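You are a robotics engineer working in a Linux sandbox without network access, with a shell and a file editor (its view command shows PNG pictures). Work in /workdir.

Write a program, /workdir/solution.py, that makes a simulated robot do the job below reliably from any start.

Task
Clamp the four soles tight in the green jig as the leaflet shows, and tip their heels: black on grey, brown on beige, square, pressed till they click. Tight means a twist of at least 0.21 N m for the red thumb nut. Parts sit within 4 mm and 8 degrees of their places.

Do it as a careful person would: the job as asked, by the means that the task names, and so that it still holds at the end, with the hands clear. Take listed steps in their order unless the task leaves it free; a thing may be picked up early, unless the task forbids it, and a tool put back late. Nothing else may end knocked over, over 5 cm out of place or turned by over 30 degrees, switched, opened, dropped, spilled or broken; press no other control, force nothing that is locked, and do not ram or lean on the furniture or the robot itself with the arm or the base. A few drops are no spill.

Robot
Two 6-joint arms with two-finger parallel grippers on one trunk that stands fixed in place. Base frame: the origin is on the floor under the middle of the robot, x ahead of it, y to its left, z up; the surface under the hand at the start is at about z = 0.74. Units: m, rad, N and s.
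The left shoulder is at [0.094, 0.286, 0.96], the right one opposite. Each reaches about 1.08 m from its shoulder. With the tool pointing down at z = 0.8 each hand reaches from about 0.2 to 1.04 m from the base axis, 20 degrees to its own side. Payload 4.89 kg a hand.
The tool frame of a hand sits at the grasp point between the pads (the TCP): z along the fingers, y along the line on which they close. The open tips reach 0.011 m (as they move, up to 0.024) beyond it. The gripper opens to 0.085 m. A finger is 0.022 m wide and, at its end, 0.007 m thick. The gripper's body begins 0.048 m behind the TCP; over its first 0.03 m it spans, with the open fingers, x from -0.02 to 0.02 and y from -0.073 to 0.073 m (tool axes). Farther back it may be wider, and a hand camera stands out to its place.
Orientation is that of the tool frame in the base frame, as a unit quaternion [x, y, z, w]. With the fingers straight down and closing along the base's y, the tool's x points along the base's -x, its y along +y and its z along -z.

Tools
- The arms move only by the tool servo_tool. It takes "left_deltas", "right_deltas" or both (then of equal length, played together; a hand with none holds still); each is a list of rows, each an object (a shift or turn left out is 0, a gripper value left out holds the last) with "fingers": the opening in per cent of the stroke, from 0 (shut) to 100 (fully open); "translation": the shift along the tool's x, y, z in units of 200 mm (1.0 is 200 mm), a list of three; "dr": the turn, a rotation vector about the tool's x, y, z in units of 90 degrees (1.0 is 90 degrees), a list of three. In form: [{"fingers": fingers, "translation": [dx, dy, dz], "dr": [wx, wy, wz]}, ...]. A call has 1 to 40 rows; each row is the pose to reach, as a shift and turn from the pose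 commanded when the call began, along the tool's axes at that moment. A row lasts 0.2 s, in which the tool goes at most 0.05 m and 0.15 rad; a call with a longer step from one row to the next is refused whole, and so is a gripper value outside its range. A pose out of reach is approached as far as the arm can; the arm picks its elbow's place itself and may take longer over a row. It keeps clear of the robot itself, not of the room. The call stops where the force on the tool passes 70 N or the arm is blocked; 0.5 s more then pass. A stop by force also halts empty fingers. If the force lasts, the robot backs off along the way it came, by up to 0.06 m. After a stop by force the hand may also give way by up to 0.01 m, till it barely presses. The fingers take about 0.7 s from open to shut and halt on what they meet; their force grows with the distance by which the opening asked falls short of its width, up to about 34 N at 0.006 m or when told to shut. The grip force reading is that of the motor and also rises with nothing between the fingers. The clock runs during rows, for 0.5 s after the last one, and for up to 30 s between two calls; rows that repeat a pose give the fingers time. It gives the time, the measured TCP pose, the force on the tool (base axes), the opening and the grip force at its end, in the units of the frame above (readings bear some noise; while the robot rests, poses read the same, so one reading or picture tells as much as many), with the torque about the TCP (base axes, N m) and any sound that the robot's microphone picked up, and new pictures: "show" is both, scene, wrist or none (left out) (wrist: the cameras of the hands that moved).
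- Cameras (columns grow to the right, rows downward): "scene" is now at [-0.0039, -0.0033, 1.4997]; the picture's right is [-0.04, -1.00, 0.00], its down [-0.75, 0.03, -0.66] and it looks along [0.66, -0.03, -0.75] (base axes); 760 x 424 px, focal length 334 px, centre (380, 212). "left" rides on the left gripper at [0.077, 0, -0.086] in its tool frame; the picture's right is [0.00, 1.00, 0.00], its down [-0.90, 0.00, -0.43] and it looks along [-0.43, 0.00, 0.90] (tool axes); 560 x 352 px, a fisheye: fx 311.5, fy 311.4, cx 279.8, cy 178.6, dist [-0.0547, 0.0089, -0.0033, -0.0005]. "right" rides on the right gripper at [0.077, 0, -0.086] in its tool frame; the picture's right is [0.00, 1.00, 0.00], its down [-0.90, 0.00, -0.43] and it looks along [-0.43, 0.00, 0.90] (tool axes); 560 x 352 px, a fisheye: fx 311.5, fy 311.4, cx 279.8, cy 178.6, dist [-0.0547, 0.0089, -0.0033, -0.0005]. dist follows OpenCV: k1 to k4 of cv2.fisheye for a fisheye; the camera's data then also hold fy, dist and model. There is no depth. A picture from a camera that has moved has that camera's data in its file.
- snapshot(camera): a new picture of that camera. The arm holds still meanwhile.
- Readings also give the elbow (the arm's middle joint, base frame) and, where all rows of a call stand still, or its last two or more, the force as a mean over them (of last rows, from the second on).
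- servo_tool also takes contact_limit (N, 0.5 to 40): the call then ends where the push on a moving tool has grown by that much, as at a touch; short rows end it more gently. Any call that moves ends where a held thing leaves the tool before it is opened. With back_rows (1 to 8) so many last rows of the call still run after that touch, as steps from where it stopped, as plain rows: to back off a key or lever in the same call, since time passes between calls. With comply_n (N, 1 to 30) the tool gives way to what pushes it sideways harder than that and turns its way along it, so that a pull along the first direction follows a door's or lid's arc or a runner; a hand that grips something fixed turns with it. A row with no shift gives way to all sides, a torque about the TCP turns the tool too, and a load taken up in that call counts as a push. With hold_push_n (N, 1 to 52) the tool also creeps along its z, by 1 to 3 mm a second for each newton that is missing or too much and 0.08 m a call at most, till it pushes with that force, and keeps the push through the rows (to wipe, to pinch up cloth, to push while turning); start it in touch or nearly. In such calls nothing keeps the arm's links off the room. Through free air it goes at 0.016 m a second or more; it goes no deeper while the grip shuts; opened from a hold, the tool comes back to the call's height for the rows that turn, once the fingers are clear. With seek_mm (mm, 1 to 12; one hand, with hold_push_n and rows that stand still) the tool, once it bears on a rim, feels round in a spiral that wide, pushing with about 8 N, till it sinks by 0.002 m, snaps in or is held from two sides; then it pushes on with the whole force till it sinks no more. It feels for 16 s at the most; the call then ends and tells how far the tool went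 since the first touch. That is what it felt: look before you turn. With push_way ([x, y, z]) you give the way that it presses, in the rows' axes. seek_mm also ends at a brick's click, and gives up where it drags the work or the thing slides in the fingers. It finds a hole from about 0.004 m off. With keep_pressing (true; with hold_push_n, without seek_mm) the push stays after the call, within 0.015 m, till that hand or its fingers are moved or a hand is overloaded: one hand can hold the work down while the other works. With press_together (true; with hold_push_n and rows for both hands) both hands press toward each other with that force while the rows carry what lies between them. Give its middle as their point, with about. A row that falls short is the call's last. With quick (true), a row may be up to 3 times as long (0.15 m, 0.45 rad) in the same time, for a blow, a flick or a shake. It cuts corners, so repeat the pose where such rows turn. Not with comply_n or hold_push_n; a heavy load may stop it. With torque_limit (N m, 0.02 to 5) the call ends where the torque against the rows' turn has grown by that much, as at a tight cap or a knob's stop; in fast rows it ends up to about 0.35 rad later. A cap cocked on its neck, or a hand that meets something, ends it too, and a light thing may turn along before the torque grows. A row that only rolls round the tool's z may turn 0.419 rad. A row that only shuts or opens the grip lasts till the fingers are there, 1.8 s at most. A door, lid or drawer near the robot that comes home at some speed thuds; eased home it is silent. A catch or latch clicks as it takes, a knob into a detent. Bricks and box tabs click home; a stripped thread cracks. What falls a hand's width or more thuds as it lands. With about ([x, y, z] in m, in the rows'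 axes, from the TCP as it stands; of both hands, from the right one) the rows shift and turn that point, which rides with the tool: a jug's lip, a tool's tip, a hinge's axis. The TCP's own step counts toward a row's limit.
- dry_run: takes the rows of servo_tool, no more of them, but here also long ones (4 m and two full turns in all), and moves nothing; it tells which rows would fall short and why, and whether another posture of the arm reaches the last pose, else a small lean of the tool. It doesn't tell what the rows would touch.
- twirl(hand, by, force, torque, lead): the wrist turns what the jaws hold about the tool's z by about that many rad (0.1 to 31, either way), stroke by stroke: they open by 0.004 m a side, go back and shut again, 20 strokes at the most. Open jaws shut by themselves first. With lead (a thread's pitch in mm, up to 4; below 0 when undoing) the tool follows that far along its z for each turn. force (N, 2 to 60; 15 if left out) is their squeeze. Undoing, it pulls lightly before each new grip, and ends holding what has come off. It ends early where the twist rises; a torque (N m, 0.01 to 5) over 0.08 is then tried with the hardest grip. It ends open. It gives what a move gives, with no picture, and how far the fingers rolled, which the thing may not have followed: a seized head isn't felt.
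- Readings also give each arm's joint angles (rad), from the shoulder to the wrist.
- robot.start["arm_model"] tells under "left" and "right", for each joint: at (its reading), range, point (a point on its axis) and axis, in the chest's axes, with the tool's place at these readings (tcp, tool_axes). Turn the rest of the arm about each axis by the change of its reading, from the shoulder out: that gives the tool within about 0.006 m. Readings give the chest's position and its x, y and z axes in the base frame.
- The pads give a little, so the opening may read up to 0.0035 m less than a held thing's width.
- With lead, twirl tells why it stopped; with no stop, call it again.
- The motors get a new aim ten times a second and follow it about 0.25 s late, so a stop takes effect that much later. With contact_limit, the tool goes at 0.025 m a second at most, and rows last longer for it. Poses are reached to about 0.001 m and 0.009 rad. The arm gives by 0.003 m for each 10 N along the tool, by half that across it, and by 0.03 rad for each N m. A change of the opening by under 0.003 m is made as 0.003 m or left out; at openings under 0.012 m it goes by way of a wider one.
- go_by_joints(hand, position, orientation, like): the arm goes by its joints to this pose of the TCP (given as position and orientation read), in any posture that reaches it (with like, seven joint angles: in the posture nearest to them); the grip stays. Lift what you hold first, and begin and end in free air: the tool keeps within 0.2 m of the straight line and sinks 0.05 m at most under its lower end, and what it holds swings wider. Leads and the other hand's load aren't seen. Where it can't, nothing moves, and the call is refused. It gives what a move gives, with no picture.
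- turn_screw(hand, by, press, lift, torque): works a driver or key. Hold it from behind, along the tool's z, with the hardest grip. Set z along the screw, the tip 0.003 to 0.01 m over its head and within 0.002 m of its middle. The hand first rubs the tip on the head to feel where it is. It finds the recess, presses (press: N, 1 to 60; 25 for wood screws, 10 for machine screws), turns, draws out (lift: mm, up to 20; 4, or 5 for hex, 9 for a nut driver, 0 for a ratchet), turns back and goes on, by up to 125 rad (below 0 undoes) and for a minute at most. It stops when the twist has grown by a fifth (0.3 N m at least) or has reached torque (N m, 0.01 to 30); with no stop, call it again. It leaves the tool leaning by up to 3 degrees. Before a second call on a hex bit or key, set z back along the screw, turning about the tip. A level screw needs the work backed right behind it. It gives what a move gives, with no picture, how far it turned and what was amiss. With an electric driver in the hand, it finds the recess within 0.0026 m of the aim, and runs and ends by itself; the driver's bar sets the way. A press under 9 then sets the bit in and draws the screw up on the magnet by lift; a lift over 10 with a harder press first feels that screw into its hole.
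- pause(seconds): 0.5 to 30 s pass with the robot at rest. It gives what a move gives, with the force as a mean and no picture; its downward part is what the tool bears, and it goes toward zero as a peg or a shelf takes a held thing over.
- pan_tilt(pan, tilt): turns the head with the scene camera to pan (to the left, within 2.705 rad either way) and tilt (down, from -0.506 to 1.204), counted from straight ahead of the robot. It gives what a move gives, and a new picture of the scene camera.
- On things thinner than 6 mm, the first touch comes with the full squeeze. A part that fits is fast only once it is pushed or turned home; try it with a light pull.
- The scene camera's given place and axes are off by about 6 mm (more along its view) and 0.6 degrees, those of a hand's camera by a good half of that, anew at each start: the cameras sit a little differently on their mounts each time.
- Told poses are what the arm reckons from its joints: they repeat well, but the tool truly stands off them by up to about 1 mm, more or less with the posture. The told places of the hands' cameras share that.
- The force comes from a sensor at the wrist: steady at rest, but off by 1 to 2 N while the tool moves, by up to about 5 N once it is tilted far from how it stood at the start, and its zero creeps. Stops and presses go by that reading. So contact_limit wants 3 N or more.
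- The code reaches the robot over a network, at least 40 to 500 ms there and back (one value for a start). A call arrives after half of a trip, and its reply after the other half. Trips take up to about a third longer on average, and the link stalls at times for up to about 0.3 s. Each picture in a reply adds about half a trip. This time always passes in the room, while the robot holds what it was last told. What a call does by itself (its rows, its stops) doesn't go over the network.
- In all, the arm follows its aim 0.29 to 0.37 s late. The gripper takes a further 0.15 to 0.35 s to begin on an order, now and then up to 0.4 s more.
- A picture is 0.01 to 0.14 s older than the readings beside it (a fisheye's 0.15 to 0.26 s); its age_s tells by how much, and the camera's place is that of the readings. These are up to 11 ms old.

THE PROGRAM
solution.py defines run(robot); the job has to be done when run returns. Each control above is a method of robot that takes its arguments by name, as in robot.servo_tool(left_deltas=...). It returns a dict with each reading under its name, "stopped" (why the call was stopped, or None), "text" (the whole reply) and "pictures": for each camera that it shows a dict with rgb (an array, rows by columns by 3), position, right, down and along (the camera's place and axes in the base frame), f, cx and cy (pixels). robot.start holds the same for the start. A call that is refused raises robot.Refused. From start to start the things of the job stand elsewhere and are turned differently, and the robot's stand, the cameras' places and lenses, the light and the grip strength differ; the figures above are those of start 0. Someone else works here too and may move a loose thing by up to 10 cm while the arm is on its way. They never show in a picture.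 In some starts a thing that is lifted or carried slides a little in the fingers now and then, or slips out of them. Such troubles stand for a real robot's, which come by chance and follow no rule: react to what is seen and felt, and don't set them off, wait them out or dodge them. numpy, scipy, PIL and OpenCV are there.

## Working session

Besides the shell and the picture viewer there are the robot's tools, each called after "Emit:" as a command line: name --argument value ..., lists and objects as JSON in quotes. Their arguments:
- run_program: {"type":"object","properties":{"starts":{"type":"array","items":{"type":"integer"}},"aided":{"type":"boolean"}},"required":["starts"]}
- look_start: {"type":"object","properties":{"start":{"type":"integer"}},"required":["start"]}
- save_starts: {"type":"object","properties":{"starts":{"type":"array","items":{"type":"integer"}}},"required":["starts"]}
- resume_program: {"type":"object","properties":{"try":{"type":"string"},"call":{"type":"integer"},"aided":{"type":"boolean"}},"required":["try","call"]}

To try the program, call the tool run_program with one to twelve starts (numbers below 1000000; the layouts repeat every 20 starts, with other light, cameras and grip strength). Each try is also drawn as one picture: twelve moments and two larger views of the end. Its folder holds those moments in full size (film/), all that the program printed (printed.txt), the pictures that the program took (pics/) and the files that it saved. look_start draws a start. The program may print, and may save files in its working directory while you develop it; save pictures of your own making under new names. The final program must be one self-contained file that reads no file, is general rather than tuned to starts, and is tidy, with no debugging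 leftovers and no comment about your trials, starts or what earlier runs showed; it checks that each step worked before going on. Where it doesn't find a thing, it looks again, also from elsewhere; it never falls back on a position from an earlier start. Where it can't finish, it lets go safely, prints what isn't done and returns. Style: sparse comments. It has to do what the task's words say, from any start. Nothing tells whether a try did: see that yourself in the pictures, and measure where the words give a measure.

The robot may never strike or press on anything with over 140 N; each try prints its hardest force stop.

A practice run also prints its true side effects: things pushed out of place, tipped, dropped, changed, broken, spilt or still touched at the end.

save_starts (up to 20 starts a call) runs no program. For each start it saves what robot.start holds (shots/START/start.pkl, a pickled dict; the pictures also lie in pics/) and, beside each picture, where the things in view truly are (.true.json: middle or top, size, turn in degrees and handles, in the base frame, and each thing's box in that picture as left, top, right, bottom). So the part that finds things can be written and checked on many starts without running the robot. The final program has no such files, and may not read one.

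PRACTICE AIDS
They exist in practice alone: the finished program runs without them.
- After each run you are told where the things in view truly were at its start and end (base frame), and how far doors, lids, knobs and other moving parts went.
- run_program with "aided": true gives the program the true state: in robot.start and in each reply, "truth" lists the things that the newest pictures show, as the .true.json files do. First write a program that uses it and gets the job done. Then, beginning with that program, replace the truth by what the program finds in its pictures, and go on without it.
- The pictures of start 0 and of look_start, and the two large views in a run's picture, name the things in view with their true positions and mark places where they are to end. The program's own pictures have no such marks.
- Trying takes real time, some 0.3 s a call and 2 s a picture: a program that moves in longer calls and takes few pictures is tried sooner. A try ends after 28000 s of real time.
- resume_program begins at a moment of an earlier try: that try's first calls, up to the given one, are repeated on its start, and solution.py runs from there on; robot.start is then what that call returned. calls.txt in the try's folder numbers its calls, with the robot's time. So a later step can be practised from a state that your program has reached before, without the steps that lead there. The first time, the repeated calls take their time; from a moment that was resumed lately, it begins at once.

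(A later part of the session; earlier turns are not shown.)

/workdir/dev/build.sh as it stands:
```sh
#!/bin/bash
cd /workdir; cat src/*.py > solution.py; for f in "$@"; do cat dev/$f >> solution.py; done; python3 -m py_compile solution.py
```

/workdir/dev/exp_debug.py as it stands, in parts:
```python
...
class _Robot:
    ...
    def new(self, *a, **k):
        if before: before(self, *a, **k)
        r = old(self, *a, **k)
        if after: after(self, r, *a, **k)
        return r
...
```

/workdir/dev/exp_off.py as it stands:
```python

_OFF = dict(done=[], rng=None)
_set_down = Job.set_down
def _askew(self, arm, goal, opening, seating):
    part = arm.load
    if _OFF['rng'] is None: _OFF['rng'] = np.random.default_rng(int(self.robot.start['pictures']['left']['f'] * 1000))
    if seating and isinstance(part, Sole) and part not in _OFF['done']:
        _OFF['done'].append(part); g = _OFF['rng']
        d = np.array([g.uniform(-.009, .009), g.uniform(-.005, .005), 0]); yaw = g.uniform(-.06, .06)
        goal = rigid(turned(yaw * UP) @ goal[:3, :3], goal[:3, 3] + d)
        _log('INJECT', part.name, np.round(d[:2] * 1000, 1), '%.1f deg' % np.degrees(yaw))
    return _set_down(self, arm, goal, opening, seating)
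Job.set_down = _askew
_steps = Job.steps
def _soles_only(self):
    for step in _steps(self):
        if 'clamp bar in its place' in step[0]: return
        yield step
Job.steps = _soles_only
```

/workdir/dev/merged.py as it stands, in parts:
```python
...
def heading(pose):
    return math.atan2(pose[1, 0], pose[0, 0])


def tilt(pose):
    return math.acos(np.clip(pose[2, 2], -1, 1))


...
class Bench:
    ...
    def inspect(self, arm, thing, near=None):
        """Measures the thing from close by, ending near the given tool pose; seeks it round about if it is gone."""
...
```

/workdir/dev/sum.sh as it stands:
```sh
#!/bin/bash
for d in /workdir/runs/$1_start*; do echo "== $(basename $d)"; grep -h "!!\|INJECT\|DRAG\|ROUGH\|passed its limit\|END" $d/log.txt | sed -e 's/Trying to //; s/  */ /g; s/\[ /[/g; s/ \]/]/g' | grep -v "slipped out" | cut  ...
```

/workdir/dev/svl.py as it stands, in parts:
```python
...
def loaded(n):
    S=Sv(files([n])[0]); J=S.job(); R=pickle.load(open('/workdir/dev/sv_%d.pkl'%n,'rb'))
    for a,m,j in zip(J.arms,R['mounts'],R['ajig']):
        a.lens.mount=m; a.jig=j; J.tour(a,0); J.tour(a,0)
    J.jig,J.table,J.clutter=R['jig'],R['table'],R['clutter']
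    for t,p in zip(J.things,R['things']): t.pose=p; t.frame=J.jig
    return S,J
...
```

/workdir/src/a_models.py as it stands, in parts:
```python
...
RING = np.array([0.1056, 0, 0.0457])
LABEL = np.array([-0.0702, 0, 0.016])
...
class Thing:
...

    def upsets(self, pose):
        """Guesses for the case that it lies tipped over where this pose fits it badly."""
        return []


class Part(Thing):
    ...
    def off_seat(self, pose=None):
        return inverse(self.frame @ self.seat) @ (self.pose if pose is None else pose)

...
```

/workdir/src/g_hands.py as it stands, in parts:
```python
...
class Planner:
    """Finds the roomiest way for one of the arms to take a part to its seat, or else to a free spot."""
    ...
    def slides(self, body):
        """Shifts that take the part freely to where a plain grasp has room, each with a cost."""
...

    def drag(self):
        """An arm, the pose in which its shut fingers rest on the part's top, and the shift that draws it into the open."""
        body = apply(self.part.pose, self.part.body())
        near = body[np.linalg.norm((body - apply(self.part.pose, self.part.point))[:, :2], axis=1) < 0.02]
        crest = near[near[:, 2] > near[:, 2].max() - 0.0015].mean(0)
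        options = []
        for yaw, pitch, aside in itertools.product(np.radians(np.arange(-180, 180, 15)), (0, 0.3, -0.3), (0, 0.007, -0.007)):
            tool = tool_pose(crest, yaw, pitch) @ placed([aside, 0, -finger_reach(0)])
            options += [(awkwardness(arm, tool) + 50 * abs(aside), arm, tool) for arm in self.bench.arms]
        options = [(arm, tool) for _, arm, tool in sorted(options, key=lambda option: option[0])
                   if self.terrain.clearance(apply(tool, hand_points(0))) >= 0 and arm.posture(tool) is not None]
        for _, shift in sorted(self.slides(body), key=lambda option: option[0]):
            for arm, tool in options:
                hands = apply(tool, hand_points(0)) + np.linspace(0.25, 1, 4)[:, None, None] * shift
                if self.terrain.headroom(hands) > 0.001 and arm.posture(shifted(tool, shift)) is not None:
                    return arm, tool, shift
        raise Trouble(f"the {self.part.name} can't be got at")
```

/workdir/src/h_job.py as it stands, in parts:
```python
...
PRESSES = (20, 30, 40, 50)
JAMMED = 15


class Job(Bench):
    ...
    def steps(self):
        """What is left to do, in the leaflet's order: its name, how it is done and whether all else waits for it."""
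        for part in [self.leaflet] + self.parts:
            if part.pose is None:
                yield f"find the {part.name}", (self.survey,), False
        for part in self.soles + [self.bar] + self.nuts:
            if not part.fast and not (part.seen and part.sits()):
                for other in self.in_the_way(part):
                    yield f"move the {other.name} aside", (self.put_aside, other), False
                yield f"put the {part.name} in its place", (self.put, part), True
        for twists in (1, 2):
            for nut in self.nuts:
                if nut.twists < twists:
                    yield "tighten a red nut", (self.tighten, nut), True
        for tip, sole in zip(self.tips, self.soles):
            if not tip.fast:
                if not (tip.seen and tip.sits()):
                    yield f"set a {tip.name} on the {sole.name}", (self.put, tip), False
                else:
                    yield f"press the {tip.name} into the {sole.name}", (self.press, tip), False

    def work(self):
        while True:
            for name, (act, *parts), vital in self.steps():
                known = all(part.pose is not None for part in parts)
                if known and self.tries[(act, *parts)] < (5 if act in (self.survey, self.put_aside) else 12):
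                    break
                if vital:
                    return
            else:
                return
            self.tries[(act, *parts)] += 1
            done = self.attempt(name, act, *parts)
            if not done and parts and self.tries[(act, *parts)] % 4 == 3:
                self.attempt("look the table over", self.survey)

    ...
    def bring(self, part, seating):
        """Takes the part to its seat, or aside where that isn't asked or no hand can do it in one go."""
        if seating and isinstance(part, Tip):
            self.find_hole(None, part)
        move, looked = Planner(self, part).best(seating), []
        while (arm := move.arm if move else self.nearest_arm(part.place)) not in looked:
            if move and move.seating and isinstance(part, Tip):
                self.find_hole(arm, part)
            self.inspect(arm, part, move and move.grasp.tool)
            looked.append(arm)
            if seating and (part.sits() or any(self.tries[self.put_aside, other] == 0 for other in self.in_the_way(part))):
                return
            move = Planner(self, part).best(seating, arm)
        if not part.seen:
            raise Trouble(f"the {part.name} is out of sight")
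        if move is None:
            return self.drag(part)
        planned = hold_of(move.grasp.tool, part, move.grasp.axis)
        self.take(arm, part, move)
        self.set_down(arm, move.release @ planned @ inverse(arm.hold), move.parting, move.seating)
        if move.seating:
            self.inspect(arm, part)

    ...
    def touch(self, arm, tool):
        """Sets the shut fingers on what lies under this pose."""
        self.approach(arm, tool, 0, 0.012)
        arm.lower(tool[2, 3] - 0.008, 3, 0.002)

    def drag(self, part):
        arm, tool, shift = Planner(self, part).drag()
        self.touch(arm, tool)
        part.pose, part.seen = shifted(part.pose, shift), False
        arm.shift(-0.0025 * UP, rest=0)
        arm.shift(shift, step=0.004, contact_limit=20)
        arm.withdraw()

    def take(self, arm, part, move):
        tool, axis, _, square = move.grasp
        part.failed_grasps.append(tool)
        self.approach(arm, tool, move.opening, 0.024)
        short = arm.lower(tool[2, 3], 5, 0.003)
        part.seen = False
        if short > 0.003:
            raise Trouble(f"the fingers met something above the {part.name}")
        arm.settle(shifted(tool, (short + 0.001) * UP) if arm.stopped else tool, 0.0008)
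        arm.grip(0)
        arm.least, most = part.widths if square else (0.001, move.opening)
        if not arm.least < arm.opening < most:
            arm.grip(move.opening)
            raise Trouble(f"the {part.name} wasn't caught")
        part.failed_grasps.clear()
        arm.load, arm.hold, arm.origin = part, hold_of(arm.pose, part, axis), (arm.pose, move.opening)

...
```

```bash
cd /workdir && cat src/d_arm.py src/e_terrain.py
```

```text
# ---------------------------------------------------------------- arms

class Arm:
    def __init__(self, robot, side):
        self.robot, self.side = robot, side
        self.outward = 1 if side == "left" else -1
        self.model = {key: np.array(value, float) for key, value in robot.start["arm_model"][side].items()}
        self.chest = rigid(np.array(robot.start["chest axes"]).T, robot.start["chest position"])
        self.bases = [apply(self.chest, model["point"][0]) for model in map(robot.start["arm_model"].get, ("left", "right"))]
        self.lens = Lens(robot.start["pictures"][side], robot.start[side + "_position"])
        self.take(robot.start)
        self.aim = self.pose
        self.sight = self.jig = self.load = self.hold = self.least = self.origin = None
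        self.parked, self.barred = False, []

    def take(self, reply):
        self.reply = reply
        turn = Rotation.from_quat(reply[self.side + "_orientation"]).as_matrix()
        self.pose = rigid(turn, reply[self.side + "_position"])
        self.joints = np.array(reply[self.side + "_joint angles"], float)
        self.opening = reply[self.side + "_gripper_width"]
        self.force = np.array(reply[self.side + "_contact_force"], float)
        self.torque = np.array(reply[self.side + "_wrist_torque"], float)
        self.stopped = reply["stopped"] or ""
        if "out of reach" in reply["text"]:
            self.stopped += "out of reach"
            self.barred.append(self.pose)

    def forward(self, joints):
        pose, axes, points = self.chest, [], []
        for axis, point, angle in zip(self.model["axis"], self.model["point"], joints - self.model["at"]):
            axes.append(pose[:3, :3] @ axis)
            points.append(apply(pose, point))
            turn = turned(axis * angle)
            pose = pose @ rigid(turn, point - turn @ point)
        return pose @ rigid(self.model["tool_axes"].T, self.model["tcp"]), np.array(axes), np.array(points)

    def posture(self, goal, spare=0.02):
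        """Joint angles for this tool pose, within their ranges and clear of the robot with something to spare, or None."""
        wrist = apply(goal, -0.29 * UP)
        if (wrist[0] < 0.19 + spare / 2 or min(apart(wrist, base) for base in self.bases) < 0.22 + 2 * spare
                or any(np.abs((goal - pose) * [1, 1, 1, 6]).max() < 10 * spare for pose in self.barred)):
            return None
        joints = self.model["at"].copy()
        joints[6] = joints[0] + self.outward * tool_angles(goal)[0]
        for _ in range(30):
            pose, axes, points = self.forward(joints)
            error = np.r_[goal[:3, 3] - pose[:3, 3], turn_of(goal @ inverse(pose))]
            if np.abs(error).max() < 1e-3:
                joints[6] = wrapped(joints[6])
                low, high = self.model["range"].T
                free = (low < high) * (0.02 + spare)
                easy = (joints[3] > 0.25 + 5 * spare and abs(joints[5] - math.pi / 2) < 1.29 - 2 * spare
                        and points[4:6, 2].min() > TABLE + 0.09 + spare / 2)
                return joints if easy and (joints >= low + free).all() and (joints <= high - free).all() else None
            jacobian = np.hstack([np.cross(axes, pose[:3, 3] - points), axes]).T
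            step = jacobian.T @ np.linalg.solve(jacobian @ jacobian.T + 1e-4 * np.eye(6), error)
            joints += step / max(1, np.abs(step).max() / 0.4)
        return None

    def coordinates(self, pose, joints=None):
        """Place and angles of a tool pose, its yaw counted as the wrist has to turn."""
        joints = self.posture(pose, 0) if joints is None else joints
        if joints is None:
            raise Trouble("a place is out of reach")
        angles = tool_angles(pose)
        wrist = self.outward * (joints[6] - joints[0])
        angles[0] = wrist + wrapped(angles[0] - wrist)
        return np.r_[pose[:3, 3], angles]

    def here(self):
        return self.coordinates(self.aim, self.joints)

    def servo(self, rows, **options):
        try:
            self.take(self.robot.servo_tool(**{self.side + "_deltas": rows}, **options))
        except self.robot.Refused as refusal:
            raise Trouble(f"a move was refused: {refusal}")
        if self.stopped:
            self.aim = self.pose

    def follow(self, corners, step=0.04, opening=None, rest=2, show=None, **options):
        """Goes through these coordinates in straight legs, resting at each; tells whether it got there unstopped."""
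        poses, last = [], self.here()
        for corner in corners:
            change = np.abs(corner - last)
            if change.max() > 1e-6 or corner is corners[-1]:
                count = max(1, math.ceil(max(np.linalg.norm(change[:3]) / step, change[3:].sum() / 0.14)))
                poses += [tool_pose(row[:3], *row[3:]) for row in np.linspace(last, corner, count + 1)[1:]]
                poses += poses[-1:] * rest
                last = corner
        while poses:
            batch, poses = poses[:40], poses[40:]
            rows = []
            for pose in batch:
                change = inverse(self.aim) @ pose
                rows.append({"translation": (change[:3, 3] / 0.2).tolist(),
                             "dr": (turn_of(change) / (math.pi / 2)).tolist()})
                if opening is not None:
                    rows[-1]["fingers"] = 100 * opening / FULL_OPENING
            self.aim = batch[-1]
            self.servo(rows, **options, **({"show": show} if show and not poses else {}))
            if self.stopped:
                return False
        if np.abs(self.pose - self.aim)[:3, 3].max() > 0.003:
            self.aim = self.pose
        return True

    def shift(self, by, **options):
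        return self.follow([self.here() + np.r_[by, 0, 0, 0]], **options)

    def withdraw(self):
        """Draws the fingers up, along their own faces."""
        across = self.pose[:3, 1]
        self.shift(0.03 * (UP - across[2] * across) / math.hypot(*across[:2]), step=0.015, rest=0)

    def lower(self, height, touch, step):
        """Feels its way down to this height; tells by how much a touch kept it above."""
        drop = self.pose[2, 3] - height
        if drop > 0:
            self.shift(-drop * UP, step=max(step, drop / 36), contact_limit=touch)
        return self.pose[2, 3] - height

    def push(self, force, rows, **options):
        """Presses straight down with this force."""
        self.servo([{}] * rows, hold_push_n=force, push_way=(-UP @ self.pose[:3, :3]).tolist(), **options)
        self.aim = self.pose

    def twirl(self, by, torque):
        try:
            self.take(self.robot.twirl(hand=self.side, by=by, force=15, torque=torque, lead=math.copysign(PITCH, by)))
        except self.robot.Refused as refusal:
            raise Trouble(f"a turn was refused: {refusal}")
        self.aim = self.pose

    def settle(self, goal, within=0.0005):
        """Takes out what the tool stands off the goal in free air."""
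        for _ in range(3):
            off = goal[:3, 3] - self.pose[:3, 3]
            twist = turn_of(goal @ inverse(self.pose))
            if np.abs(off).max() < within and np.abs(twist).max() < 10 * within:
                break
            aim = rigid(turned(twist) @ self.aim[:3, :3], self.aim[:3, 3] + off)
            self.follow([self.coordinates(aim, self.joints)], rest=1)

    def grip(self, opening):
        """Shuts at once but opens by small steps, since a squeezed sole springs back."""
        aim = self.aim
        for _ in range(3):
            steps = [*np.arange(opening - 0.004, max(self.opening, 0.012), -0.004)[::-1], opening]
            self.servo([{"fingers": 100 * float(step) / FULL_OPENING} for step in steps])
            if not self.stopped:
                break
        self.aim = aim

    def picture(self):
        if self.side not in self.reply.get("pictures", {}):
            self.servo([{}], show="wrist")
        self.sight = View(self.reply["pictures"][self.side], self.lens, self.pose, self.opening)
        return self.sight

    def sees(self, tool, points):
        """Whether the camera would show all these points with the tool at that pose."""
        return self.sight.shows(apply(self.sight.tool @ inverse(tool), points)).min() > 0.5

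    def eye(self, tool):
        return apply(tool @ inverse(self.sight.tool), self.sight.eye)


# ---------------------------------------------------------------- room to move

LANES = ((0, 0.04), (0, -0.13), (0, -0.17), (1, 0.23), (1, -0.23))


class Terrain:
    """Heights of all that stands on the table, up to the wall behind it."""
    CELL = 0.001
    CORNER = np.array([0.1, -0.95])
    SIZE = np.array([1250, 1900])

    def __init__(self, solids, wall=math.inf):
        self.wall = wall
        heights = np.full(self.SIZE, TABLE, np.float32)
        for solid in sorted(solids, key=lambda points: points[:, 2].max()):
            outline = cv2.convexHull(np.ascontiguousarray(self.cells(solid)[:, ::-1]))
            cv2.fillConvexPoly(heights, outline, float(solid[:, 2].max()))
        self.grown = {0: heights}

    def cells(self, points):
        return np.rint((points[..., :2] - self.CORNER) / self.CELL).astype(np.int32)

    def heights(self, points, margin=0):
        """The top of everything within margin (mm) of each point."""
        if margin not in self.grown:
            disc = cv2.getStructuringElement(cv2.MORPH_ELLIPSE, (2 * margin + 1,) * 2)
            self.grown[margin] = cv2.dilate(self.grown[0], disc)
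        cells = np.clip(self.cells(points), 0, self.SIZE - 1)
        return self.grown[margin][cells[..., 0], cells[..., 1]] + (points[..., 0] > self.wall)

    def headroom(self, points, margin=0):
        return float((points[..., 2] - self.heights(points, margin)).min())

    def clearance(self, points):
        """The widest margin (mm) with which the points are free; below 0, how deep they dip in."""
        for margin in (9, 6, 4, 3, 2, 1, 0):
            room = self.headroom(points, margin)
            if room > 0.001:
                return margin
        return 1000 * room - 1

    def level(self, row, points, gap):
        """The lowest height of a tool that has these coordinates otherwise."""
        return gap - self.headroom(apply(tool_pose([*row[:2], 0], *row[3:]), points), 9)

    def skim(self, rows, points, gap):
        """These coordinates, as low as the tool passes, with ramps up and down."""
        distance = np.abs(np.arange(len(rows)) - np.arange(len(rows))[:, None])
        heights = ([self.level(row, points, gap) for row in rows] - 0.01 * np.maximum(distance - 1, 0)).max(1)
        return np.column_stack([rows[:, :2], heights, rows[:, 3:]])


def short_steps(corners):
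    return np.vstack([np.linspace(first, last, math.ceil(apart(first, last) / 0.014 + 10 * np.abs(last - first)[3:].sum()) + 1)
                      for first, last in zip(corners, corners[1:])])


def route(arm, goal, terrain, points, jig):
    """A low and short way to the goal, straight or along a lane beside or across the jig, best well within reach.

    An empty hand stays over all on its way if it can; a load keeps near the ground, a small one off the jig's pockets.
    """
    start, end = arm.here(), arm.coordinates(goal)
    ways, options = [[start, end]], []
    for axis, offset in LANES if jig is not None else ():
        ways.append([start, *(np.where(np.arange(6) == axis, jig[axis, 3] + offset, corner) for corner in (start, end)), end])
    for corners in ways:
        straight = short_steps(corners)
        rows = terrain.skim(straight, points, 0.015)
        level = rows[:, 2].max()
        cost = max(level, min(start[2], end[2])) + 0.02 * sum(map(apart, corners, corners[1:]))
        if arm.load is None:
            high = [np.r_[corner[:2], max(corner[2], level), corner[3:]] for corner in corners]
            close = np.maximum(rows, straight)
            options += [(cost, high, short_steps(high)), (cost + 2, close, close)]
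        else:
            over = apply(inverse(jig), rows[:, :3])[:, :2]
            pockets = ((over > PLATE.min(0)[:2]) & (over < [0.02, PLATE[:, 1].max()])).all(1)
            cost += rows[:, 2].mean() + 0.0005 * len(rows) + 0.01 * pockets.sum() * isinstance(arm.load, Small)
            options.append((cost, rows, rows))
    best, lowest = None, math.inf
    for cost, way, rows in sorted(options, key=lambda option: option[0]):
        for pose in (tool_pose(row[:3], *row[3:]) for row in rows[:3:-2]):
            if cost < lowest and arm.posture(pose) is None:
                cost += math.inf if arm.posture(pose, 0) is None else 0.02
        if cost < lowest:
            best, lowest = list(way), cost
    if best is None:
        raise Trouble("there is no free way")
    return best + [end]
```

```bash
cd /workdir && cat src/f_bench.py; cat dev/exp_debug.py; dev/sum.sh 070
```

```text
# ---------------------------------------------------------------- looking

# Where an arm looks from: ahead of and outward from the jig, height over the table, outward yaw, pitch.
JIG_VIEWS = ((-0.04, 0.03, 0.24, 0.0, -0.3), (-0.04, 0.05, 0.17, 1.5, 0.0), (-0.04, -0.02, 0.17, -1.5, 0.0),
             (0.09, 0.08, 0.17, 0.0, -0.1))
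SIDE_VIEWS = ((-0.2, 0.12, 0.24, 0.0, -0.2), (-0.12, 0.34, 0.24, 0.0, -0.2), (0.02, 0.38, 0.24, 0.0, -0.2),
              (0.17, 0.37, 0.26, 0.0, -0.2), (0.15, 0.33, 0.2, -1.3, 0.0))
SEEKING_VIEWS = ((-0.04, 0.17, 0.0, -0.15), (0.0, 0.17, 1.3, -0.15), (0.0, 0.17, -1.3, -0.15))
CLUTTER_HEIGHTS = (0.03, 0.06, 0.09, 0.12)
MAPPED = 0.7


class Bench:
    """What is known of the table, and the looking that keeps it so."""

    def __init__(self, robot):
        self.robot = robot
        self.arms = [Arm(robot, "left"), Arm(robot, "right")]
        kinds = itertools.product(("grey", "beige"), ("left", "right"))
        self.soles = [Sole(hand, colour, slot) for (colour, hand), slot in zip(kinds, SLOTS)]
        self.bar, self.nuts = Bar(), [Nut(stud) for stud in STUDS]
        self.tips = [Tip(colour) for colour in ("black", "black", "brown", "brown")]
        self.parts = self.soles + [self.bar] + self.nuts + self.tips
        self.leaflet, self.other_leaflet = Leaflet("leaflet", (0, 0.25)), Leaflet("other leaflet", (0.55, 2))
        self.things = [self.leaflet, self.other_leaflet, Holder("tip holder")] + self.parts
        self.jig = self.table = None
        self.clutter, self.mistaken, self.rounds = [], [], 0

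    def terrain(self, *without, clutter=True):
        if self.jig is None:
            return Terrain(self.clutter)
        solids = [solid for thing in self.things if thing not in without for solid in thing.standing()]
        solids += [apply(self.jig, solid) for solid in JIG_SOLIDS] + self.clutter * clutter
        return Terrain(solids, self.table[:, 0].max() - 0.005)

    def on_table(self, place, margin):
        return cv2.pointPolygonTest(self.table, (float(place[0]), float(place[1])), True) > margin

    def park(self, arm):
        if not arm.parked:
            self.travel(arm, tool_pose([0.42, 0.6 * arm.outward, 1.0]), FULL_OPENING)
            arm.parked = True

    def go(self, arm, goal, opening=FULL_OPENING, **options):
        """Brings the empty hand to the goal, the other one out of its way first."""
        self.park(self.arms[arm is self.arms[0]])
        arm.parked = False
        self.travel(arm, goal, opening, **options)

    def travel(self, arm, goal, opening, **options):
        points = np.vstack([hand_points(opening), hand_points(min(round(arm.opening, 3), FULL_OPENING))])
        corners = route(arm, goal, self.terrain(), points, self.jig)
        change = abs(opening - arm.opening) > 0.003
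        if change and corners[0][2] > arm.pose[2, 3] + 0.002:
            arm.follow(corners[:1], rest=0)
        if not arm.follow(corners, opening=opening if change else None, **options):
            raise Trouble(f"the {arm.side} arm was stopped on its way")

    def look_from(self, arm, goal):
        self.go(arm, goal, show="wrist")
        return arm.picture()

    def find_jig(self):
        """Takes the jig and the table's outline roughly from the head camera; what stands behind the jig counts as tall."""
        self.clutter = [box((0, 2), (-2, 2), (TABLE, TABLE + CLUTTER_HEIGHTS[-1]))]
        for arm in self.arms:
            self.park(arm)
        for pan, nod in ((0.0, 0.8), (0.3, 0.7), (-0.3, 0.7)):
            view = View(self.robot.pan_tilt(pan=pan, tilt=nod)["pictures"]["scene"])
            plan = Plan([view], (0.15, -0.95), (1.35, 1.15), 0.004)
            for jig, _ in plan.matches([(PLATE, "jig")], np.radians(np.arange(-20, 21, 2)), [JIG_TOP], 0.4)[:1]:
                self.jig, self.table = jig, plan.table_top(jig)
                self.clutter += [apply(jig, solid * [1, 5, 1] + [0.14, 0, 0]) for solid in Leaflet.solids]
                self.search(self.other_leaflet, plan)
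                return
        raise Trouble("the jig is not to be seen")

    def tour(self, arm, stops):
        views, terrain = [], self.terrain()
        aside = 0.03 * (self.rounds > 0) * np.array([math.cos(2.4 * self.rounds), math.sin(2.4 * self.rounds)])
        for x, y, height, yaw, pitch in stops:
            place = np.r_[self.jig[:2, 3] + aside + [x, y * arm.outward], TABLE + height]
            for inward in np.arange(0, 0.25, 0.02):
                pose = tool_pose(place + inward * ([0.2, 0.42 * arm.outward, place[2]] - place) / 0.7, yaw * arm.outward, pitch)
                if terrain.headroom(apply(pose, hand_points(FULL_OPENING)), 9) > 0 and arm.posture(pose) is not None:
                    views.append(self.look_from(arm, pose))
                    break
        return views

    def survey(self):
        """Looks the whole table over with both hands and seeks all that isn't where it was."""
        if self.jig is None:
            self.find_jig()
        views = []
        for arm in self.arms:
            seen = self.tour(arm, JIG_VIEWS)
            if arm.jig is None:
                jig, share = calibrate(seen, self.jig)
                if share < 0.5:
                    self.rounds += 1
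                    raise Trouble("the marks on the jig are unclear")
                self.jig = arm.jig = jig
            views += seen + self.tour(arm, SIDE_VIEWS)
        both = self.arms[0].jig + self.arms[1].jig
        self.jig = placed(both[:3, 3] / 2, heading(both))
        self.table = Plan(views, self.jig[:2, 3] - MAPPED, self.jig[:2, 3] + MAPPED, 0.004).table_top(self.jig)
        plans = {cell: Plan(views, self.table.min(0) - 0.04, self.table.max(0) + 0.04, cell) for cell in (0.002, 0.004)}
        loose = [thing for thing in self.things if not thing.fast and thing is not self.other_leaflet]
        for thing in loose:
            if thing.pose is not None and self.measure(views, thing, thing.pose)[1] < 0.7 * thing.support:
                thing.pose, thing.seen = None, False
        for thing in loose:
            if thing.pose is None:
                self.search(thing, plans[thing.cell])
        self.mistaken, self.rounds = [], self.rounds + 1
        if self.leaflet.pose is not None:
            self.map_clutter(plans[0.004])

    def map_clutter(self, plan):
        """Carves out what else stands on the table: nothing does where a view shows the bare top behind."""
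        known = self.terrain(clutter=False).heights(plan.grid(TABLE), 14) > TABLE + 0.001
        inside = np.zeros(known.shape, np.uint8)
        cv2.fillConvexPoly(inside, np.rint((self.table - plan.low) / plan.cell)[:, ::-1].astype(np.int32), 1)
        inside = cv2.erode(inside, np.ones((9, 9))) > 0
        self.clutter = [apply(self.jig, box((-1, 1), (side * (MAPPED - 0.03), side * 2), (0, 0.15))) for side in (1, -1)]
        blocked = inside & plan.bare(TABLE)[1] & ~known
        for below, height in zip((0, *CLUTTER_HEIGHTS), CLUTTER_HEIGHTS):
            blocked = blocked & ~plan.bare(TABLE + below)[0]
            blocked = cv2.morphologyEx(blocked.astype(np.uint8), cv2.MORPH_OPEN, np.ones((3, 3))) > 0
            self.clutter += plan.strips(blocked, TABLE + height)

    def terrain_of(self, things):
        return Terrain([solid for thing in things for solid in thing.standing()])

    def search(self, thing, plan):
        """Gives the thing the best pose that the plan's views offer and that nothing else takes."""
        thing.pose, thing.seen, best, small = None, False, 0, isinstance(thing, Small)
        ground, slopes = self.terrain(*self.nuts, *self.tips, clutter=False), self.terrain_of([self.leaflet, self.other_leaflet])
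        clutter = Terrain(self.clutter if small and thing.last is not None else [])
        mistaken = [place for name, place in self.mistaken if name == thing.name]
        taken = [other.place for other in self.things if other.pose is not None and type(other) is type(thing)] + mistaken
        if isinstance(thing, Tip):
            taken += [apply(sole.pose, RING) for sole in self.soles if sole.pose is not None]

        def allowed(pose, slack=0.03):
            place = pose[:3, 3]
            rays = np.array([view.toward(place) for view in plan.views if view.shows(place[None])[0] > 0.5]).reshape(-1, 3)
            known = any((np.linalg.norm(np.cross(rays, other - place), axis=1) < 0.009).all() for other in taken)
            grounded = not small or ground.heights(place) - slack < place[2] < ground.heights(place, 9) + 0.018 + slack
            printed = slopes.heights(place) > TABLE + 0.015
            possible = self.on_table(place, -0.01) and thing.belongs(inverse(self.jig) @ pose)
            return possible and grounded and not known and not printed

        if small and thing.seat is not None and thing.last is not None:
            seat = thing.frame @ thing.seat @ placed(thing.proud * UP)
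            if apart(thing.last, seat[:3, 3]) < 0.02 and all(apart(place, seat[:3, 3]) > 0.012 for place in mistaken):
                pose, share = self.measure(plan.views, thing, seat)
                if share > thing.support and apart(pose[:3, 3], seat[:3, 3]) < 0.012:
                    thing.pose = pose
                    return
        for pose, score in plan.matches(thing.marks, [0] if small else thing.yaws, thing.levels, 0.2, allowed, thing.last):
            if score + 1.8 < best:
                break
            pose, share = self.measure(plan.views, thing, pose)
            enough = thing.support * (1.15 if clutter.heights(pose[:3, 3], 9) > TABLE + 0.001 else 0.7)
            if share > enough and score + 2 * share > best and allowed(pose, 0.006):
                thing.pose, thing.frame, best = pose, self.jig, score + 2 * share
                if small and share > 0.68:
                    break

    def viewpoints(self, arm, thing, yaw, pitch):
        """Two free tool poses with all the thing's parts in sight from different sides, the first near these angles."""
        targets = middles(thing, thing.pose)
        middle, hand = targets.mean(0), hand_points(FULL_OPENING)
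        patches = np.vstack([circle(target, 0.016, 6) for target in targets])
        terrain, others = self.terrain(), self.terrain(thing)
        options, turns = [], np.radians(np.arange(-180, 180, 30))
        for turn, lean, back in itertools.product(turns, (0, 0.25, 0.5, -0.25), (0, 0.03, 0.06, 0.1)):
            pose = tool_pose(middle, yaw + turn, lean) @ placed([0, 0, -thing.distance - back])
            if arm.sees(pose, patches):
                lines = np.linspace(targets + 0.006 * UP, np.tile(arm.eye(pose), (len(targets), 1)), 40)
                hidden = others.headroom(lines[1:].reshape(-1, 3)) < 0
                options.append((0.4 * abs(turn) + abs(lean - pitch) + 0.5 * abs(lean) + 12 * back + 2 * hidden, pose))
        chosen, ways = [], []
        for _, pose in sorted(options, key=lambda option: option[0]):
            way = (arm.eye(pose) - middle) / np.linalg.norm(arm.eye(pose) - middle)
            if (all(way @ other < math.cos(0.3) for other in ways) and terrain.headroom(apply(pose, hand), 9) > 0.008
                    and arm.posture(pose) is not None):
                chosen.append(pose)
                ways.append(way)
                if len(chosen) == 2:
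                    break
        return chosen

    def inspect(self, arm, thing, near=None):
        """Measures the thing from close by, ending near the given tool pose; seeks it round about if it is gone."""
        thing.seen = False
        for attempt in range(4):
            yaw, pitch = (tool_angles(arm.pose)[0], 0.0) if near is None else tool_angles(near)[:2]
            poses = self.viewpoints(arm, thing, yaw + 0.8 * attempt, pitch)
            if not poses:
                return
            views = [self.look_from(arm, pose) for pose in (poses if near is None else poses[::-1])]
            pose, share = self.measure(views, thing, thing.pose)
            if share > thing.support:
                thing.seen = np.linalg.norm(pose[:3, 3] - thing.place) < 0.015
                thing.pose, thing.frame = pose, arm.jig
                if thing.seen:
                    thing.last = thing.place
                    return
            elif not thing.fast and (attempt or share < 0.7 * thing.support):
                if attempt > 1:
                    self.mistaken.append((thing.name, thing.place))
                self.seek(arm, thing)
        raise Trouble(f"the {thing.name} is not to be made out")

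    def measure(self, views, thing, pose):
        """The thing's pose near this one, from the closest views that show it, with its support."""
        targets = middles(thing, pose)
        views = [view for view in views if view.shows(targets).max() > 0.5]
        views.sort(key=lambda view: np.linalg.norm(view.eye - targets.mean(0)))
        if not isinstance(thing, Small):
            return locate(views[:6], thing, pose)
        others = self.terrain_of(other for other in self.things if other is not thing and not isinstance(other, Small))
        views = ([view for view in views if others.headroom(np.linspace(targets[0] + 0.005 * UP, view.eye, 80)) > 0] or views)[:4]
        found, share = locate(views, thing, pose)
        seated = thing.over_seat(found)
        if views and share < 0.72:
            toppled, clearness = tumble(views, pose[:3, 3], thing.solids)
            if not seated or abs(toppled[2, 2]) < 0.8 and clearness - 0.12 > share:
                found, share = toppled, clearness - 0.12
        if views and not seated and abs(found[2, 2]) > 0.85:
            found = max(found, found @ DOWN, key=lambda way: sum(thing.stem_shows(view, way) for view in views))
            found = self.rested(views, thing, found)
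        sunk = thing.over_seat(found) and thing.off_seat(found)[2, 3] < -0.004
        twins = [other for other in self.parts if other is not thing and other.name == thing.name and (other.fast or other.seen)]
        if sunk or any(np.linalg.norm(twin.place - found[:3, 3]) < 0.014 for twin in twins):
            return found, 0.0
        head, colour = apply(found, skin(thing.solids[0], 0.003) * 0.5), thing.marks[0][1]
        alike = sum(likeness(view.sample(view.tones, view.project(head)[None]), colour).mean() / len(views) for view in views)
        return found, share * min(1, alike / 0.45) * min(1, 0.7 * len(views))

    def rested(self, views, thing, pose):
        """Corrects a small thing's pose by the flat ground that it stands on, if any."""
        level = placed(pose[:3, 3], heading(pose), roll=math.pi * (pose[2, 2] < 0))
        ground = self.terrain(*self.soles, *self.nuts, *self.tips).heights(pose[:3, 3])
        gap = apply(level, np.vstack(thing.solids))[:, 2].min() - ground
        if abs(gap) > 0.0055 or abs(pose[2, 2]) < 0.97:
            return pose
        return fit(views, shifted(level, -gap * UP), thing.parts, (0.002, 0.002, 0, 0, 0, 0.1), (3, 2))[0]

    def seek(self, arm, thing):
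        """Looks for the thing round the place where it was."""
        believed = thing.place
        place = thing.last = believed if thing.last is None else thing.last
        x, y = (place - self.jig[:3, 3])[:2] * [1, arm.outward]
        views = self.tour(arm, [(x + ahead, y, *rest) for ahead, *rest in SEEKING_VIEWS])
        thing.pose = None
        if views:
            self.search(thing, Plan(views, place - 0.3, place + 0.3, thing.cell))
        if thing.pose is None:
            self.mistaken.append((thing.name, believed))
            raise Trouble(f"the {thing.name} is gone")


# ---- debug wrapper (development only)
import time as _time, pickle as _pickle
np.set_printoptions(precision=4, suppress=True, linewidth=200)
_S = dict(n=0, t=0, truth={}, shots=[], seeks=[], cpu=_time.process_time())
_HOVER = False
_print = print
_LOG = open('log.txt', 'w')
def _log(*a): _print('[%d %.0fs]' % (_S['n'], _S['t']), *a, file=_LOG, flush=True)
def print(*a): _log('!!', *a); _print(*a)
class _Robot:
    def __init__(s, r): s.r = r; s.start = r.start; s.Refused = r.Refused
    def __getattr__(s, name):
        def call(**k):
            _S['n'] += 1
            r = getattr(s.r, name)(**k); _S['t'] = r.get('t', _S['t'])
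            extra = [l for l in r['text'].split('\n') if not l.startswith(('left_', 'right_', 'chest', 'head', 't:')) and 'pics/' not in l and 'picture' not in l and 'joints allow' not in l]
            opts = {a: b for a, b in k.items() if 'deltas' not in a and a not in ('show', 'push_way')}
            side = k.get('hand') or ('left' if 'left_deltas' in k else 'right')
            if extra or opts and name != 'pan_tilt' and list(opts) != ['contact_limit']:
                _log('   ', name, opts, side, np.array(r[side + '_position']), 'F', r[side + '_contact_force'], 'w', r[side + '_gripper_width'], '|'.join(e.split('; the commanded')[0].replace('the force on the tool changed by as much as was asked', 'touch') for e in extra)[:230])
            return r
        return call
def _truth(thing, truth, pose):
    key = {'clamp bar': 'clamp bar', 'red nut': 'red thumb', 'tip holder': 'tip holder', 'leaflet': 'leaflet', 'black tip': 'black peg', 'brown tip': 'brown peg'}.get(thing.name, thing.name[:-5])
    ts = [t for t in truth or [] if key in t['name']]
    if not ts: return ''
    t = min(ts, key=lambda t: np.linalg.norm(t['centre'] - pose[:3, 3]))
    P = placed(t['centre'], np.radians(t['yaw']))
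    if isinstance(thing, Sole): P = P @ placed([0, .0012 if 'left' in thing.name else -.0012, -.023], np.pi)
    if isinstance(thing, Small): P = shifted(P, pose[:3, 2] * (.006 if isinstance(thing, Tip) else .0033))
    per = {Sole: 360, Bar: 180, Tip: 90}.get(type(thing), .001)
    return 'TRUE err %s yaw %.1f tilt %s' % (np.round((pose - P)[:3, 3] * 1000, 1), wrapped(np.degrees(heading(pose)) - np.degrees(heading(P)), per), t['tilt'])
def _off(thing, pose, frame):
    if thing.seat is None or frame is None: return ''
    o = inverse(frame @ thing.seat) @ pose
    return 'seat %s %.1f' % (np.round(o[:3, 3] * 1000, 1), wrapped(np.degrees(heading(o)), 360 / len(thing.turns))) if np.linalg.norm(o[:3, 3]) < .03 else ''
def _wrap(cls, name, before=None, after=None):
    old = getattr(cls, name)
    def new(self, *a, **k):
        if before: before(self, *a, **k)
        r = old(self, *a, **k)
        if after: after(self, r, *a, **k)
        return r
    setattr(cls, name, new)
def _pic(self, v):
    v.truth = self.reply.get('truth'); v.side = self.side
    v.shot = dict(side=self.side, pic={k: x for k, x in self.reply['pictures'][self.side].items() if k != 'rgb'}, tool=self.pose, w=self.opening, truth=v.truth, mount=self.lens.mount, call=_S['n'])
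_wrap(Arm, 'picture', after=_pic)
def _state(self): return dict(jig=self.jig, ajig=self.jig, table=self.table, clutter=self.clutter, things=[t.pose for t in self.things], seats=[getattr(t, 'seat', None) for t in self.things], frames=[t.frame for t in self.things])
def _measured(self, r, views, thing, prior):
    import sys
    if sys._getframe(2).f_code.co_name != 'inspect': return
    arm = [a for a in self.arms if a.side == views[0].side][0]
    _log('  saw', thing.name, 'q%.2f' % r[1], r[0][:3, 3], 'yaw %.0f tilt %.1f' % (np.degrees(heading(r[0])), np.degrees(tilt(r[0]))), 'moved %.1f' % (1000 * np.linalg.norm(r[0][:3, 3] - thing.place)), _off(thing, r[0], arm.jig), _truth(thing, views[-1].truth, r[0]))
    _S['shots'].append(dict(name=thing.name, index=self.things.index(thing), prior=thing.pose, pose=r[0], q=r[1], views=[v.shot for v in views], **_state(self)))
_wrap(Bench, 'measure', after=_measured)
_wrap(Bench, 'survey', after=lambda self, r: _pickle.dump(dict(clutter=self.clutter, table=self.table, jig=self.jig, things=[(t.name, t.pose) for t in self.things]), open('map%d.pkl' % self.rounds, 'wb')))
_wrap(Bench, 'survey', after=lambda self, r: _log('SURVEY jig', self.jig[:2, 3], [(t.name, None if t.pose is None else np.round(t.place, 3).tolist()) for t in self.things]))
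def _searched(self, r, thing, plan):
    import sys
    if sys._getframe(2).f_code.co_name == 'seek':
        _S['seeks'].append(dict(name=thing.name, index=self.things.index(thing), at=plan.low + .3, far=[v.shot for v in plan.views], **_state(self)))
_wrap(Bench, 'search', after=_searched)
_wrap(Arm, 'grip', after=lambda self, r, o: _log('    shut on', self.opening, self.pose[:3, 3]) if o == 0 and self.opening < .0155 and __import__('sys')._getframe(2).f_code.co_name == 'take' else None)
_wrap(Bench, 'seek', before=lambda self, arm, t: _log('SEEK', t.name, t.place), after=lambda self, r, arm, t: _log('  found', t.place, 'tilt %.0f' % np.degrees(tilt(t.pose))))
for _n in ('put', 'put_aside', 'tighten', 'press'):
    _wrap(Job, _n, before=lambda self, p, n=_n: _log(n.upper(), p.name, p.place, 'cpu %.0f' % (_time.process_time() - _S['cpu'])))
_wrap(Job, 'take', before=lambda self, arm, p, m: _log('  take', arm.side, m.grasp.tool[:3, 3], np.round(tool_angles(m.grasp.tool), 2), m.opening, '' if m.grasp.square else 'ROUGH', '->', m.release[:3, 3], np.round(tool_angles(m.release), 2), m.parting, m.seating),
      after=lambda self, r, arm, p, m: _log('  held w', arm.opening, 'off', np.round((arm.pose - m.grasp.tool)[:3, 3] * 1000, 1)))
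def _hover(self, r, arm, g):
    t = ''
    if 'truth' in self.robot.start and _HOVER:
        arm.servo([{}], show='both'); t = _truth(arm.load, arm.reply['truth'], arm.pose @ arm.hold)
    _log('  hover off', np.round((arm.pose - g)[:3, 3] * 1000, 1), 'w', arm.opening, t)
_wrap(Job, 'carry', after=_hover)
_run = run
def run(robot):
    try: _run(_Robot(robot))
    finally:
        _log('END cpu %.0f' % (_time.process_time() - _S['cpu']))
        _pickle.dump(dict(start={k: v for k, v in robot.start.items()}, shots=_S['shots'], seeks=_S['seeks']), open('odd.pkl', 'wb'))
_wrap(Planner, 'drag', after=lambda self, r: _log('  DRAG', self.part.name, r[0].side, r[1][:3, 3], np.round(tool_angles(r[1]), 2), r[2]))
== 070_start602
[69 292s] INJECT left grey sole [7.7 -0.7] 1.0 deg
[106 391s] INJECT right grey sole [-2.5 -0.] -0.1 deg
[144 494s] INJECT left beige sole [7.9 -5.] 1.2 deg
[158 547s] DRAG left beige sole right [0.6468 -0.1991 0.7993] [0. 0. 0.] [0.013 0.0225 0.]
[199 680s] INJECT right beige sole [5.7 -3.2] -0.1 deg
[227 759s] !! The soles are clamped and the heels are tipped.
[227 759s] END cpu 107
== 070_start604
[69 289s] INJECT left grey sole [7.7 -0.7] 1.0 deg
[102 373s] INJECT right grey sole [-2.5 -0.] -0.1 deg
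[121 427s] INJECT left beige sole [7.9 -5.] 1.2 deg
[137 476s] !! put the left beige sole in its place: the fingers met something above the left beige sole.
[143 502s] !! put the left beige sole in its place: the fingers met something above the left beige sole.
[169 615s] !! put the left beige sole in its place: the fingers met something above the left beige sole.
[177 636s] !! put the left beige sole in its place: the fingers met something above the left beige sole.
[182 657s] !! put the left beige sole in its place: the fingers met something above the left beige sole.
[190 682s] !! put the left beige sole in its place: the fingers met something above the left beige sole.
[213 788s] DRAG left beige sole left [0.7465 0.0017 0.7992] [0. 0. 0.] [0.013 0.0225 0.]
[255 915s] INJECT right beige sole [5.7 -3.2] -0.1 deg
[282 981s] !! The soles are clamped and the heels are tipped.
[282 981s] END cpu 153
== 070_start607
[57 236s] INJECT left grey sole [7.7 -0.7] 1.0 deg
[93 323s] INJECT right grey sole [-2.5 -0.] -0.1 deg
[112 377s] INJECT left beige sole [7.9 -5.] 1.2 deg
[126 426s] DRAG left beige sole right [0.6451 -0.0986 0.799] [0. 0. 0.] [0.026 0. 0.]
[159 514s] INJECT right beige sole [5.7 -3.2] -0.1 deg
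[185 578s] !! The soles are clamped and the heels are tipped.
[185 578s] END cpu 91
== 070_start611
[60 235s] INJECT left grey sole [7.7 -0.7] 1.0 deg
[95 316s] INJECT right grey sole [-2.5 -0.] -0.1 deg
[125 410s] INJECT left beige sole [7.9 -5.] 1.2 deg
[143 467s] !! put the left beige sole in its place: the fingers met something above the left beige sole.
[168 530s] INJECT right beige sole [5.7 -3.2] -0.1 deg
[194 593s] !! The soles are clamped and the heels are tipped.
[194 593s] END cpu 97
== 070_start613
[43 193s] INJECT left grey sole [7.7 -0.7] 1.0 deg
[83 304s] !! put the right grey sole in its place: the right grey sole wasn't caught.
[95 344s] INJECT right grey sole [-2.5 -0.] -0.1 deg
[114 398s] INJECT left beige sole [7.9 -5.] 1.2 deg
[134 461s] servo_tool {} left [0.6984 -0.005 0.8115] F [0.2, -4.6, 12.0] w 0.0111 stops so far: 1, the hardest at 70 N|stopped in 
[136 466s] !! put the left beige sole in its place: the left beige sole wasn't caught.
[171 571s] INJECT right beige sole [5.7 -3.2] -0.1 deg
[205 663s] !! The soles are clamped and the heels are tipped.
[205 663s] END cpu 152
== 070_start617
[58 242s] INJECT left grey sole [7.7 -0.7] 1.0 deg
[98 342s] INJECT right grey sole [-2.5 -0.] -0.1 deg
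[137 448s] INJECT left beige sole [7.9 -5.] 1.2 deg
[152 500s] !! put the left beige sole in its place: the fingers met something above the left beige sole.
[160 523s] !! put the left beige sole in its place: the fingers met something above the left beige sole.
[183 630s] DRAG left beige sole left [0.6459 0.0016 0.7993] [0. 0. 0.] [0.013 0.0225 0.]
[219 746s] INJECT right beige sole [5.7 -3.2] -0.1 deg
[244 815s] !! The soles are clamped and the heels are tipped.
[244 815s] END cpu 114
== 070_start619
[59 234s] INJECT left grey sole [7.7 -0.7] 1.0 deg
[93 318s] INJECT right grey sole [-2.5 -0.] -0.1 deg
[115 375s] INJECT left beige sole [7.9 -5.] 1.2 deg
[131 426s] DRAG left beige sole right [0.6978 -0.0988 0.7994] [0. 0. 0.] [0.0184 0.0184 0.]
[168 524s] INJECT right beige sole [5.7 -3.2] -0.1 deg
[194 589s] !! The soles are clamped and the heels are tipped.
[194 589s] END cpu 95
== 070_start668
[46 206s] INJECT left grey sole [7.7 -0.7] 1.0 deg
[86 322s] INJECT right grey sole [-2.5 -0.] -0.1 deg
[106 385s] INJECT left beige sole [7.9 -5.] 1.2 deg
[121 432s] DRAG left beige sole left [0.6961 0.0014 0.7994] [0. 0. 0.] [0.013 0.0225 0.]
[159 554s] INJECT right beige sole [5.7 -3.2] -0.1 deg
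[187 628s] !! The soles are clamped and the heels are tipped.
[187 628s] END cpu 91
```

```bash
cd /workdir && cp -r src bak/src_070 && python3 - <<'E'
import sys
sys.path.insert(0,'/workdir/dev'); from ed import *
sub('a_models.py', '''    def upsets(self, pose):
        line = (RING - LABEL)''', '''    def stranded(self):
        """Whether it rides on the rim of its seat."""
        off = self.off_seat()
        return 0.002 < math.hypot(*off[:2, 3]) < 0.014 and abs(heading(off)) < self.askew and tilt(off) < 0.15

    def upsets(self, pose):
        line = (RING - LABEL)''')
sub('g_hands.py', '''    def drag(self):
        """An arm, the pose in which its shut fingers rest on the part's top, and the shift that draws it into the open."""''',
'''    def drag(self, wanted=None):
        """An arm, the pose in which its shut fingers rest on the part's top, and the shift: as wanted, or into the open."""''')
sub('g_hands.py', '''        for _, shift in sorted(self.slides(body), key=lambda option: option[0]):''',
'''        for _, shift in sorted(self.slides(body), key=lambda option: option[0]) if wanted is None else [(0, wanted)]:''')
sub('h_job.py', '''                    yield f"move the {other.name} aside", (self.put_aside, other), False
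''', '''                    yield f"move the {other.name} aside", (self.put_aside, other), False
                if part in self.soles and part.seen and part.stranded():
                    yield f"slide the {part.name} home", (self.slide_home, part), False
''')
sub('h_job.py', '''self.tries[(act, *parts)] < (5 if act in (self.survey, self.put_aside) else 12):''',
'''self.tries[(act, *parts)] < MOST_TRIES.get(act.__name__, 12):''')
sub('h_job.py', '''JAMMED = 15
''', '''JAMMED = 15
MOST_TRIES = {"survey": 5, "put_aside": 5, "slide_home": 3}
''')
sub('h_job.py', '''            return self.drag(part)
''', '''            return self.drag(part, *Planner(self, part).drag())
''')
sub('h_job.py', '''    def drag(self, part):
        arm, tool, shift = Planner(self, part).drag()
        self.touch(arm, tool)''', '''    def drag(self, part, arm, tool, shift):
        self.touch(arm, tool)''')
sub('h_job.py', '''    def take(self, arm, part, move):''', '''    def slide_home(self, sole):
        way = ((sole.frame @ sole.seat)[:3, 3] - sole.place) * [1, 1, 0]
        arm, tool, shift = Planner(self, sole).drag(way * (1 + 0.001 / np.linalg.norm(way)))
        self.drag(sole, arm, tool, shift)
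        self.inspect(arm, sole)

    def take(self, arm, part, move):''')
E
sed -i "s/_wrap(Planner, 'drag', after=lambda self, r:/_wrap(Planner, 'drag', after=lambda self, r, *a:/" dev/exp_debug.py
python3 - <<'E'
p='/workdir/dev/exp_debug.py'; s=open(p).read()
s=s.replace("    setattr(cls, name, new)","    new.__name__ = name\n    setattr(cls, name, new)")
open(p,'w').write(s)
p='/workdir/dev/exp_off.py'; s=open(p).read()
s=s.replace("int(self.robot.start['pictures']['left']['f'] * 1000)","int(self.robot.start['pictures']['left']['rgb'].astype(int).sum())")
open(p,'w').write(s)
E
dev/build.sh exp_debug.py exp_off.py && echo ok
```

```text
ok
```

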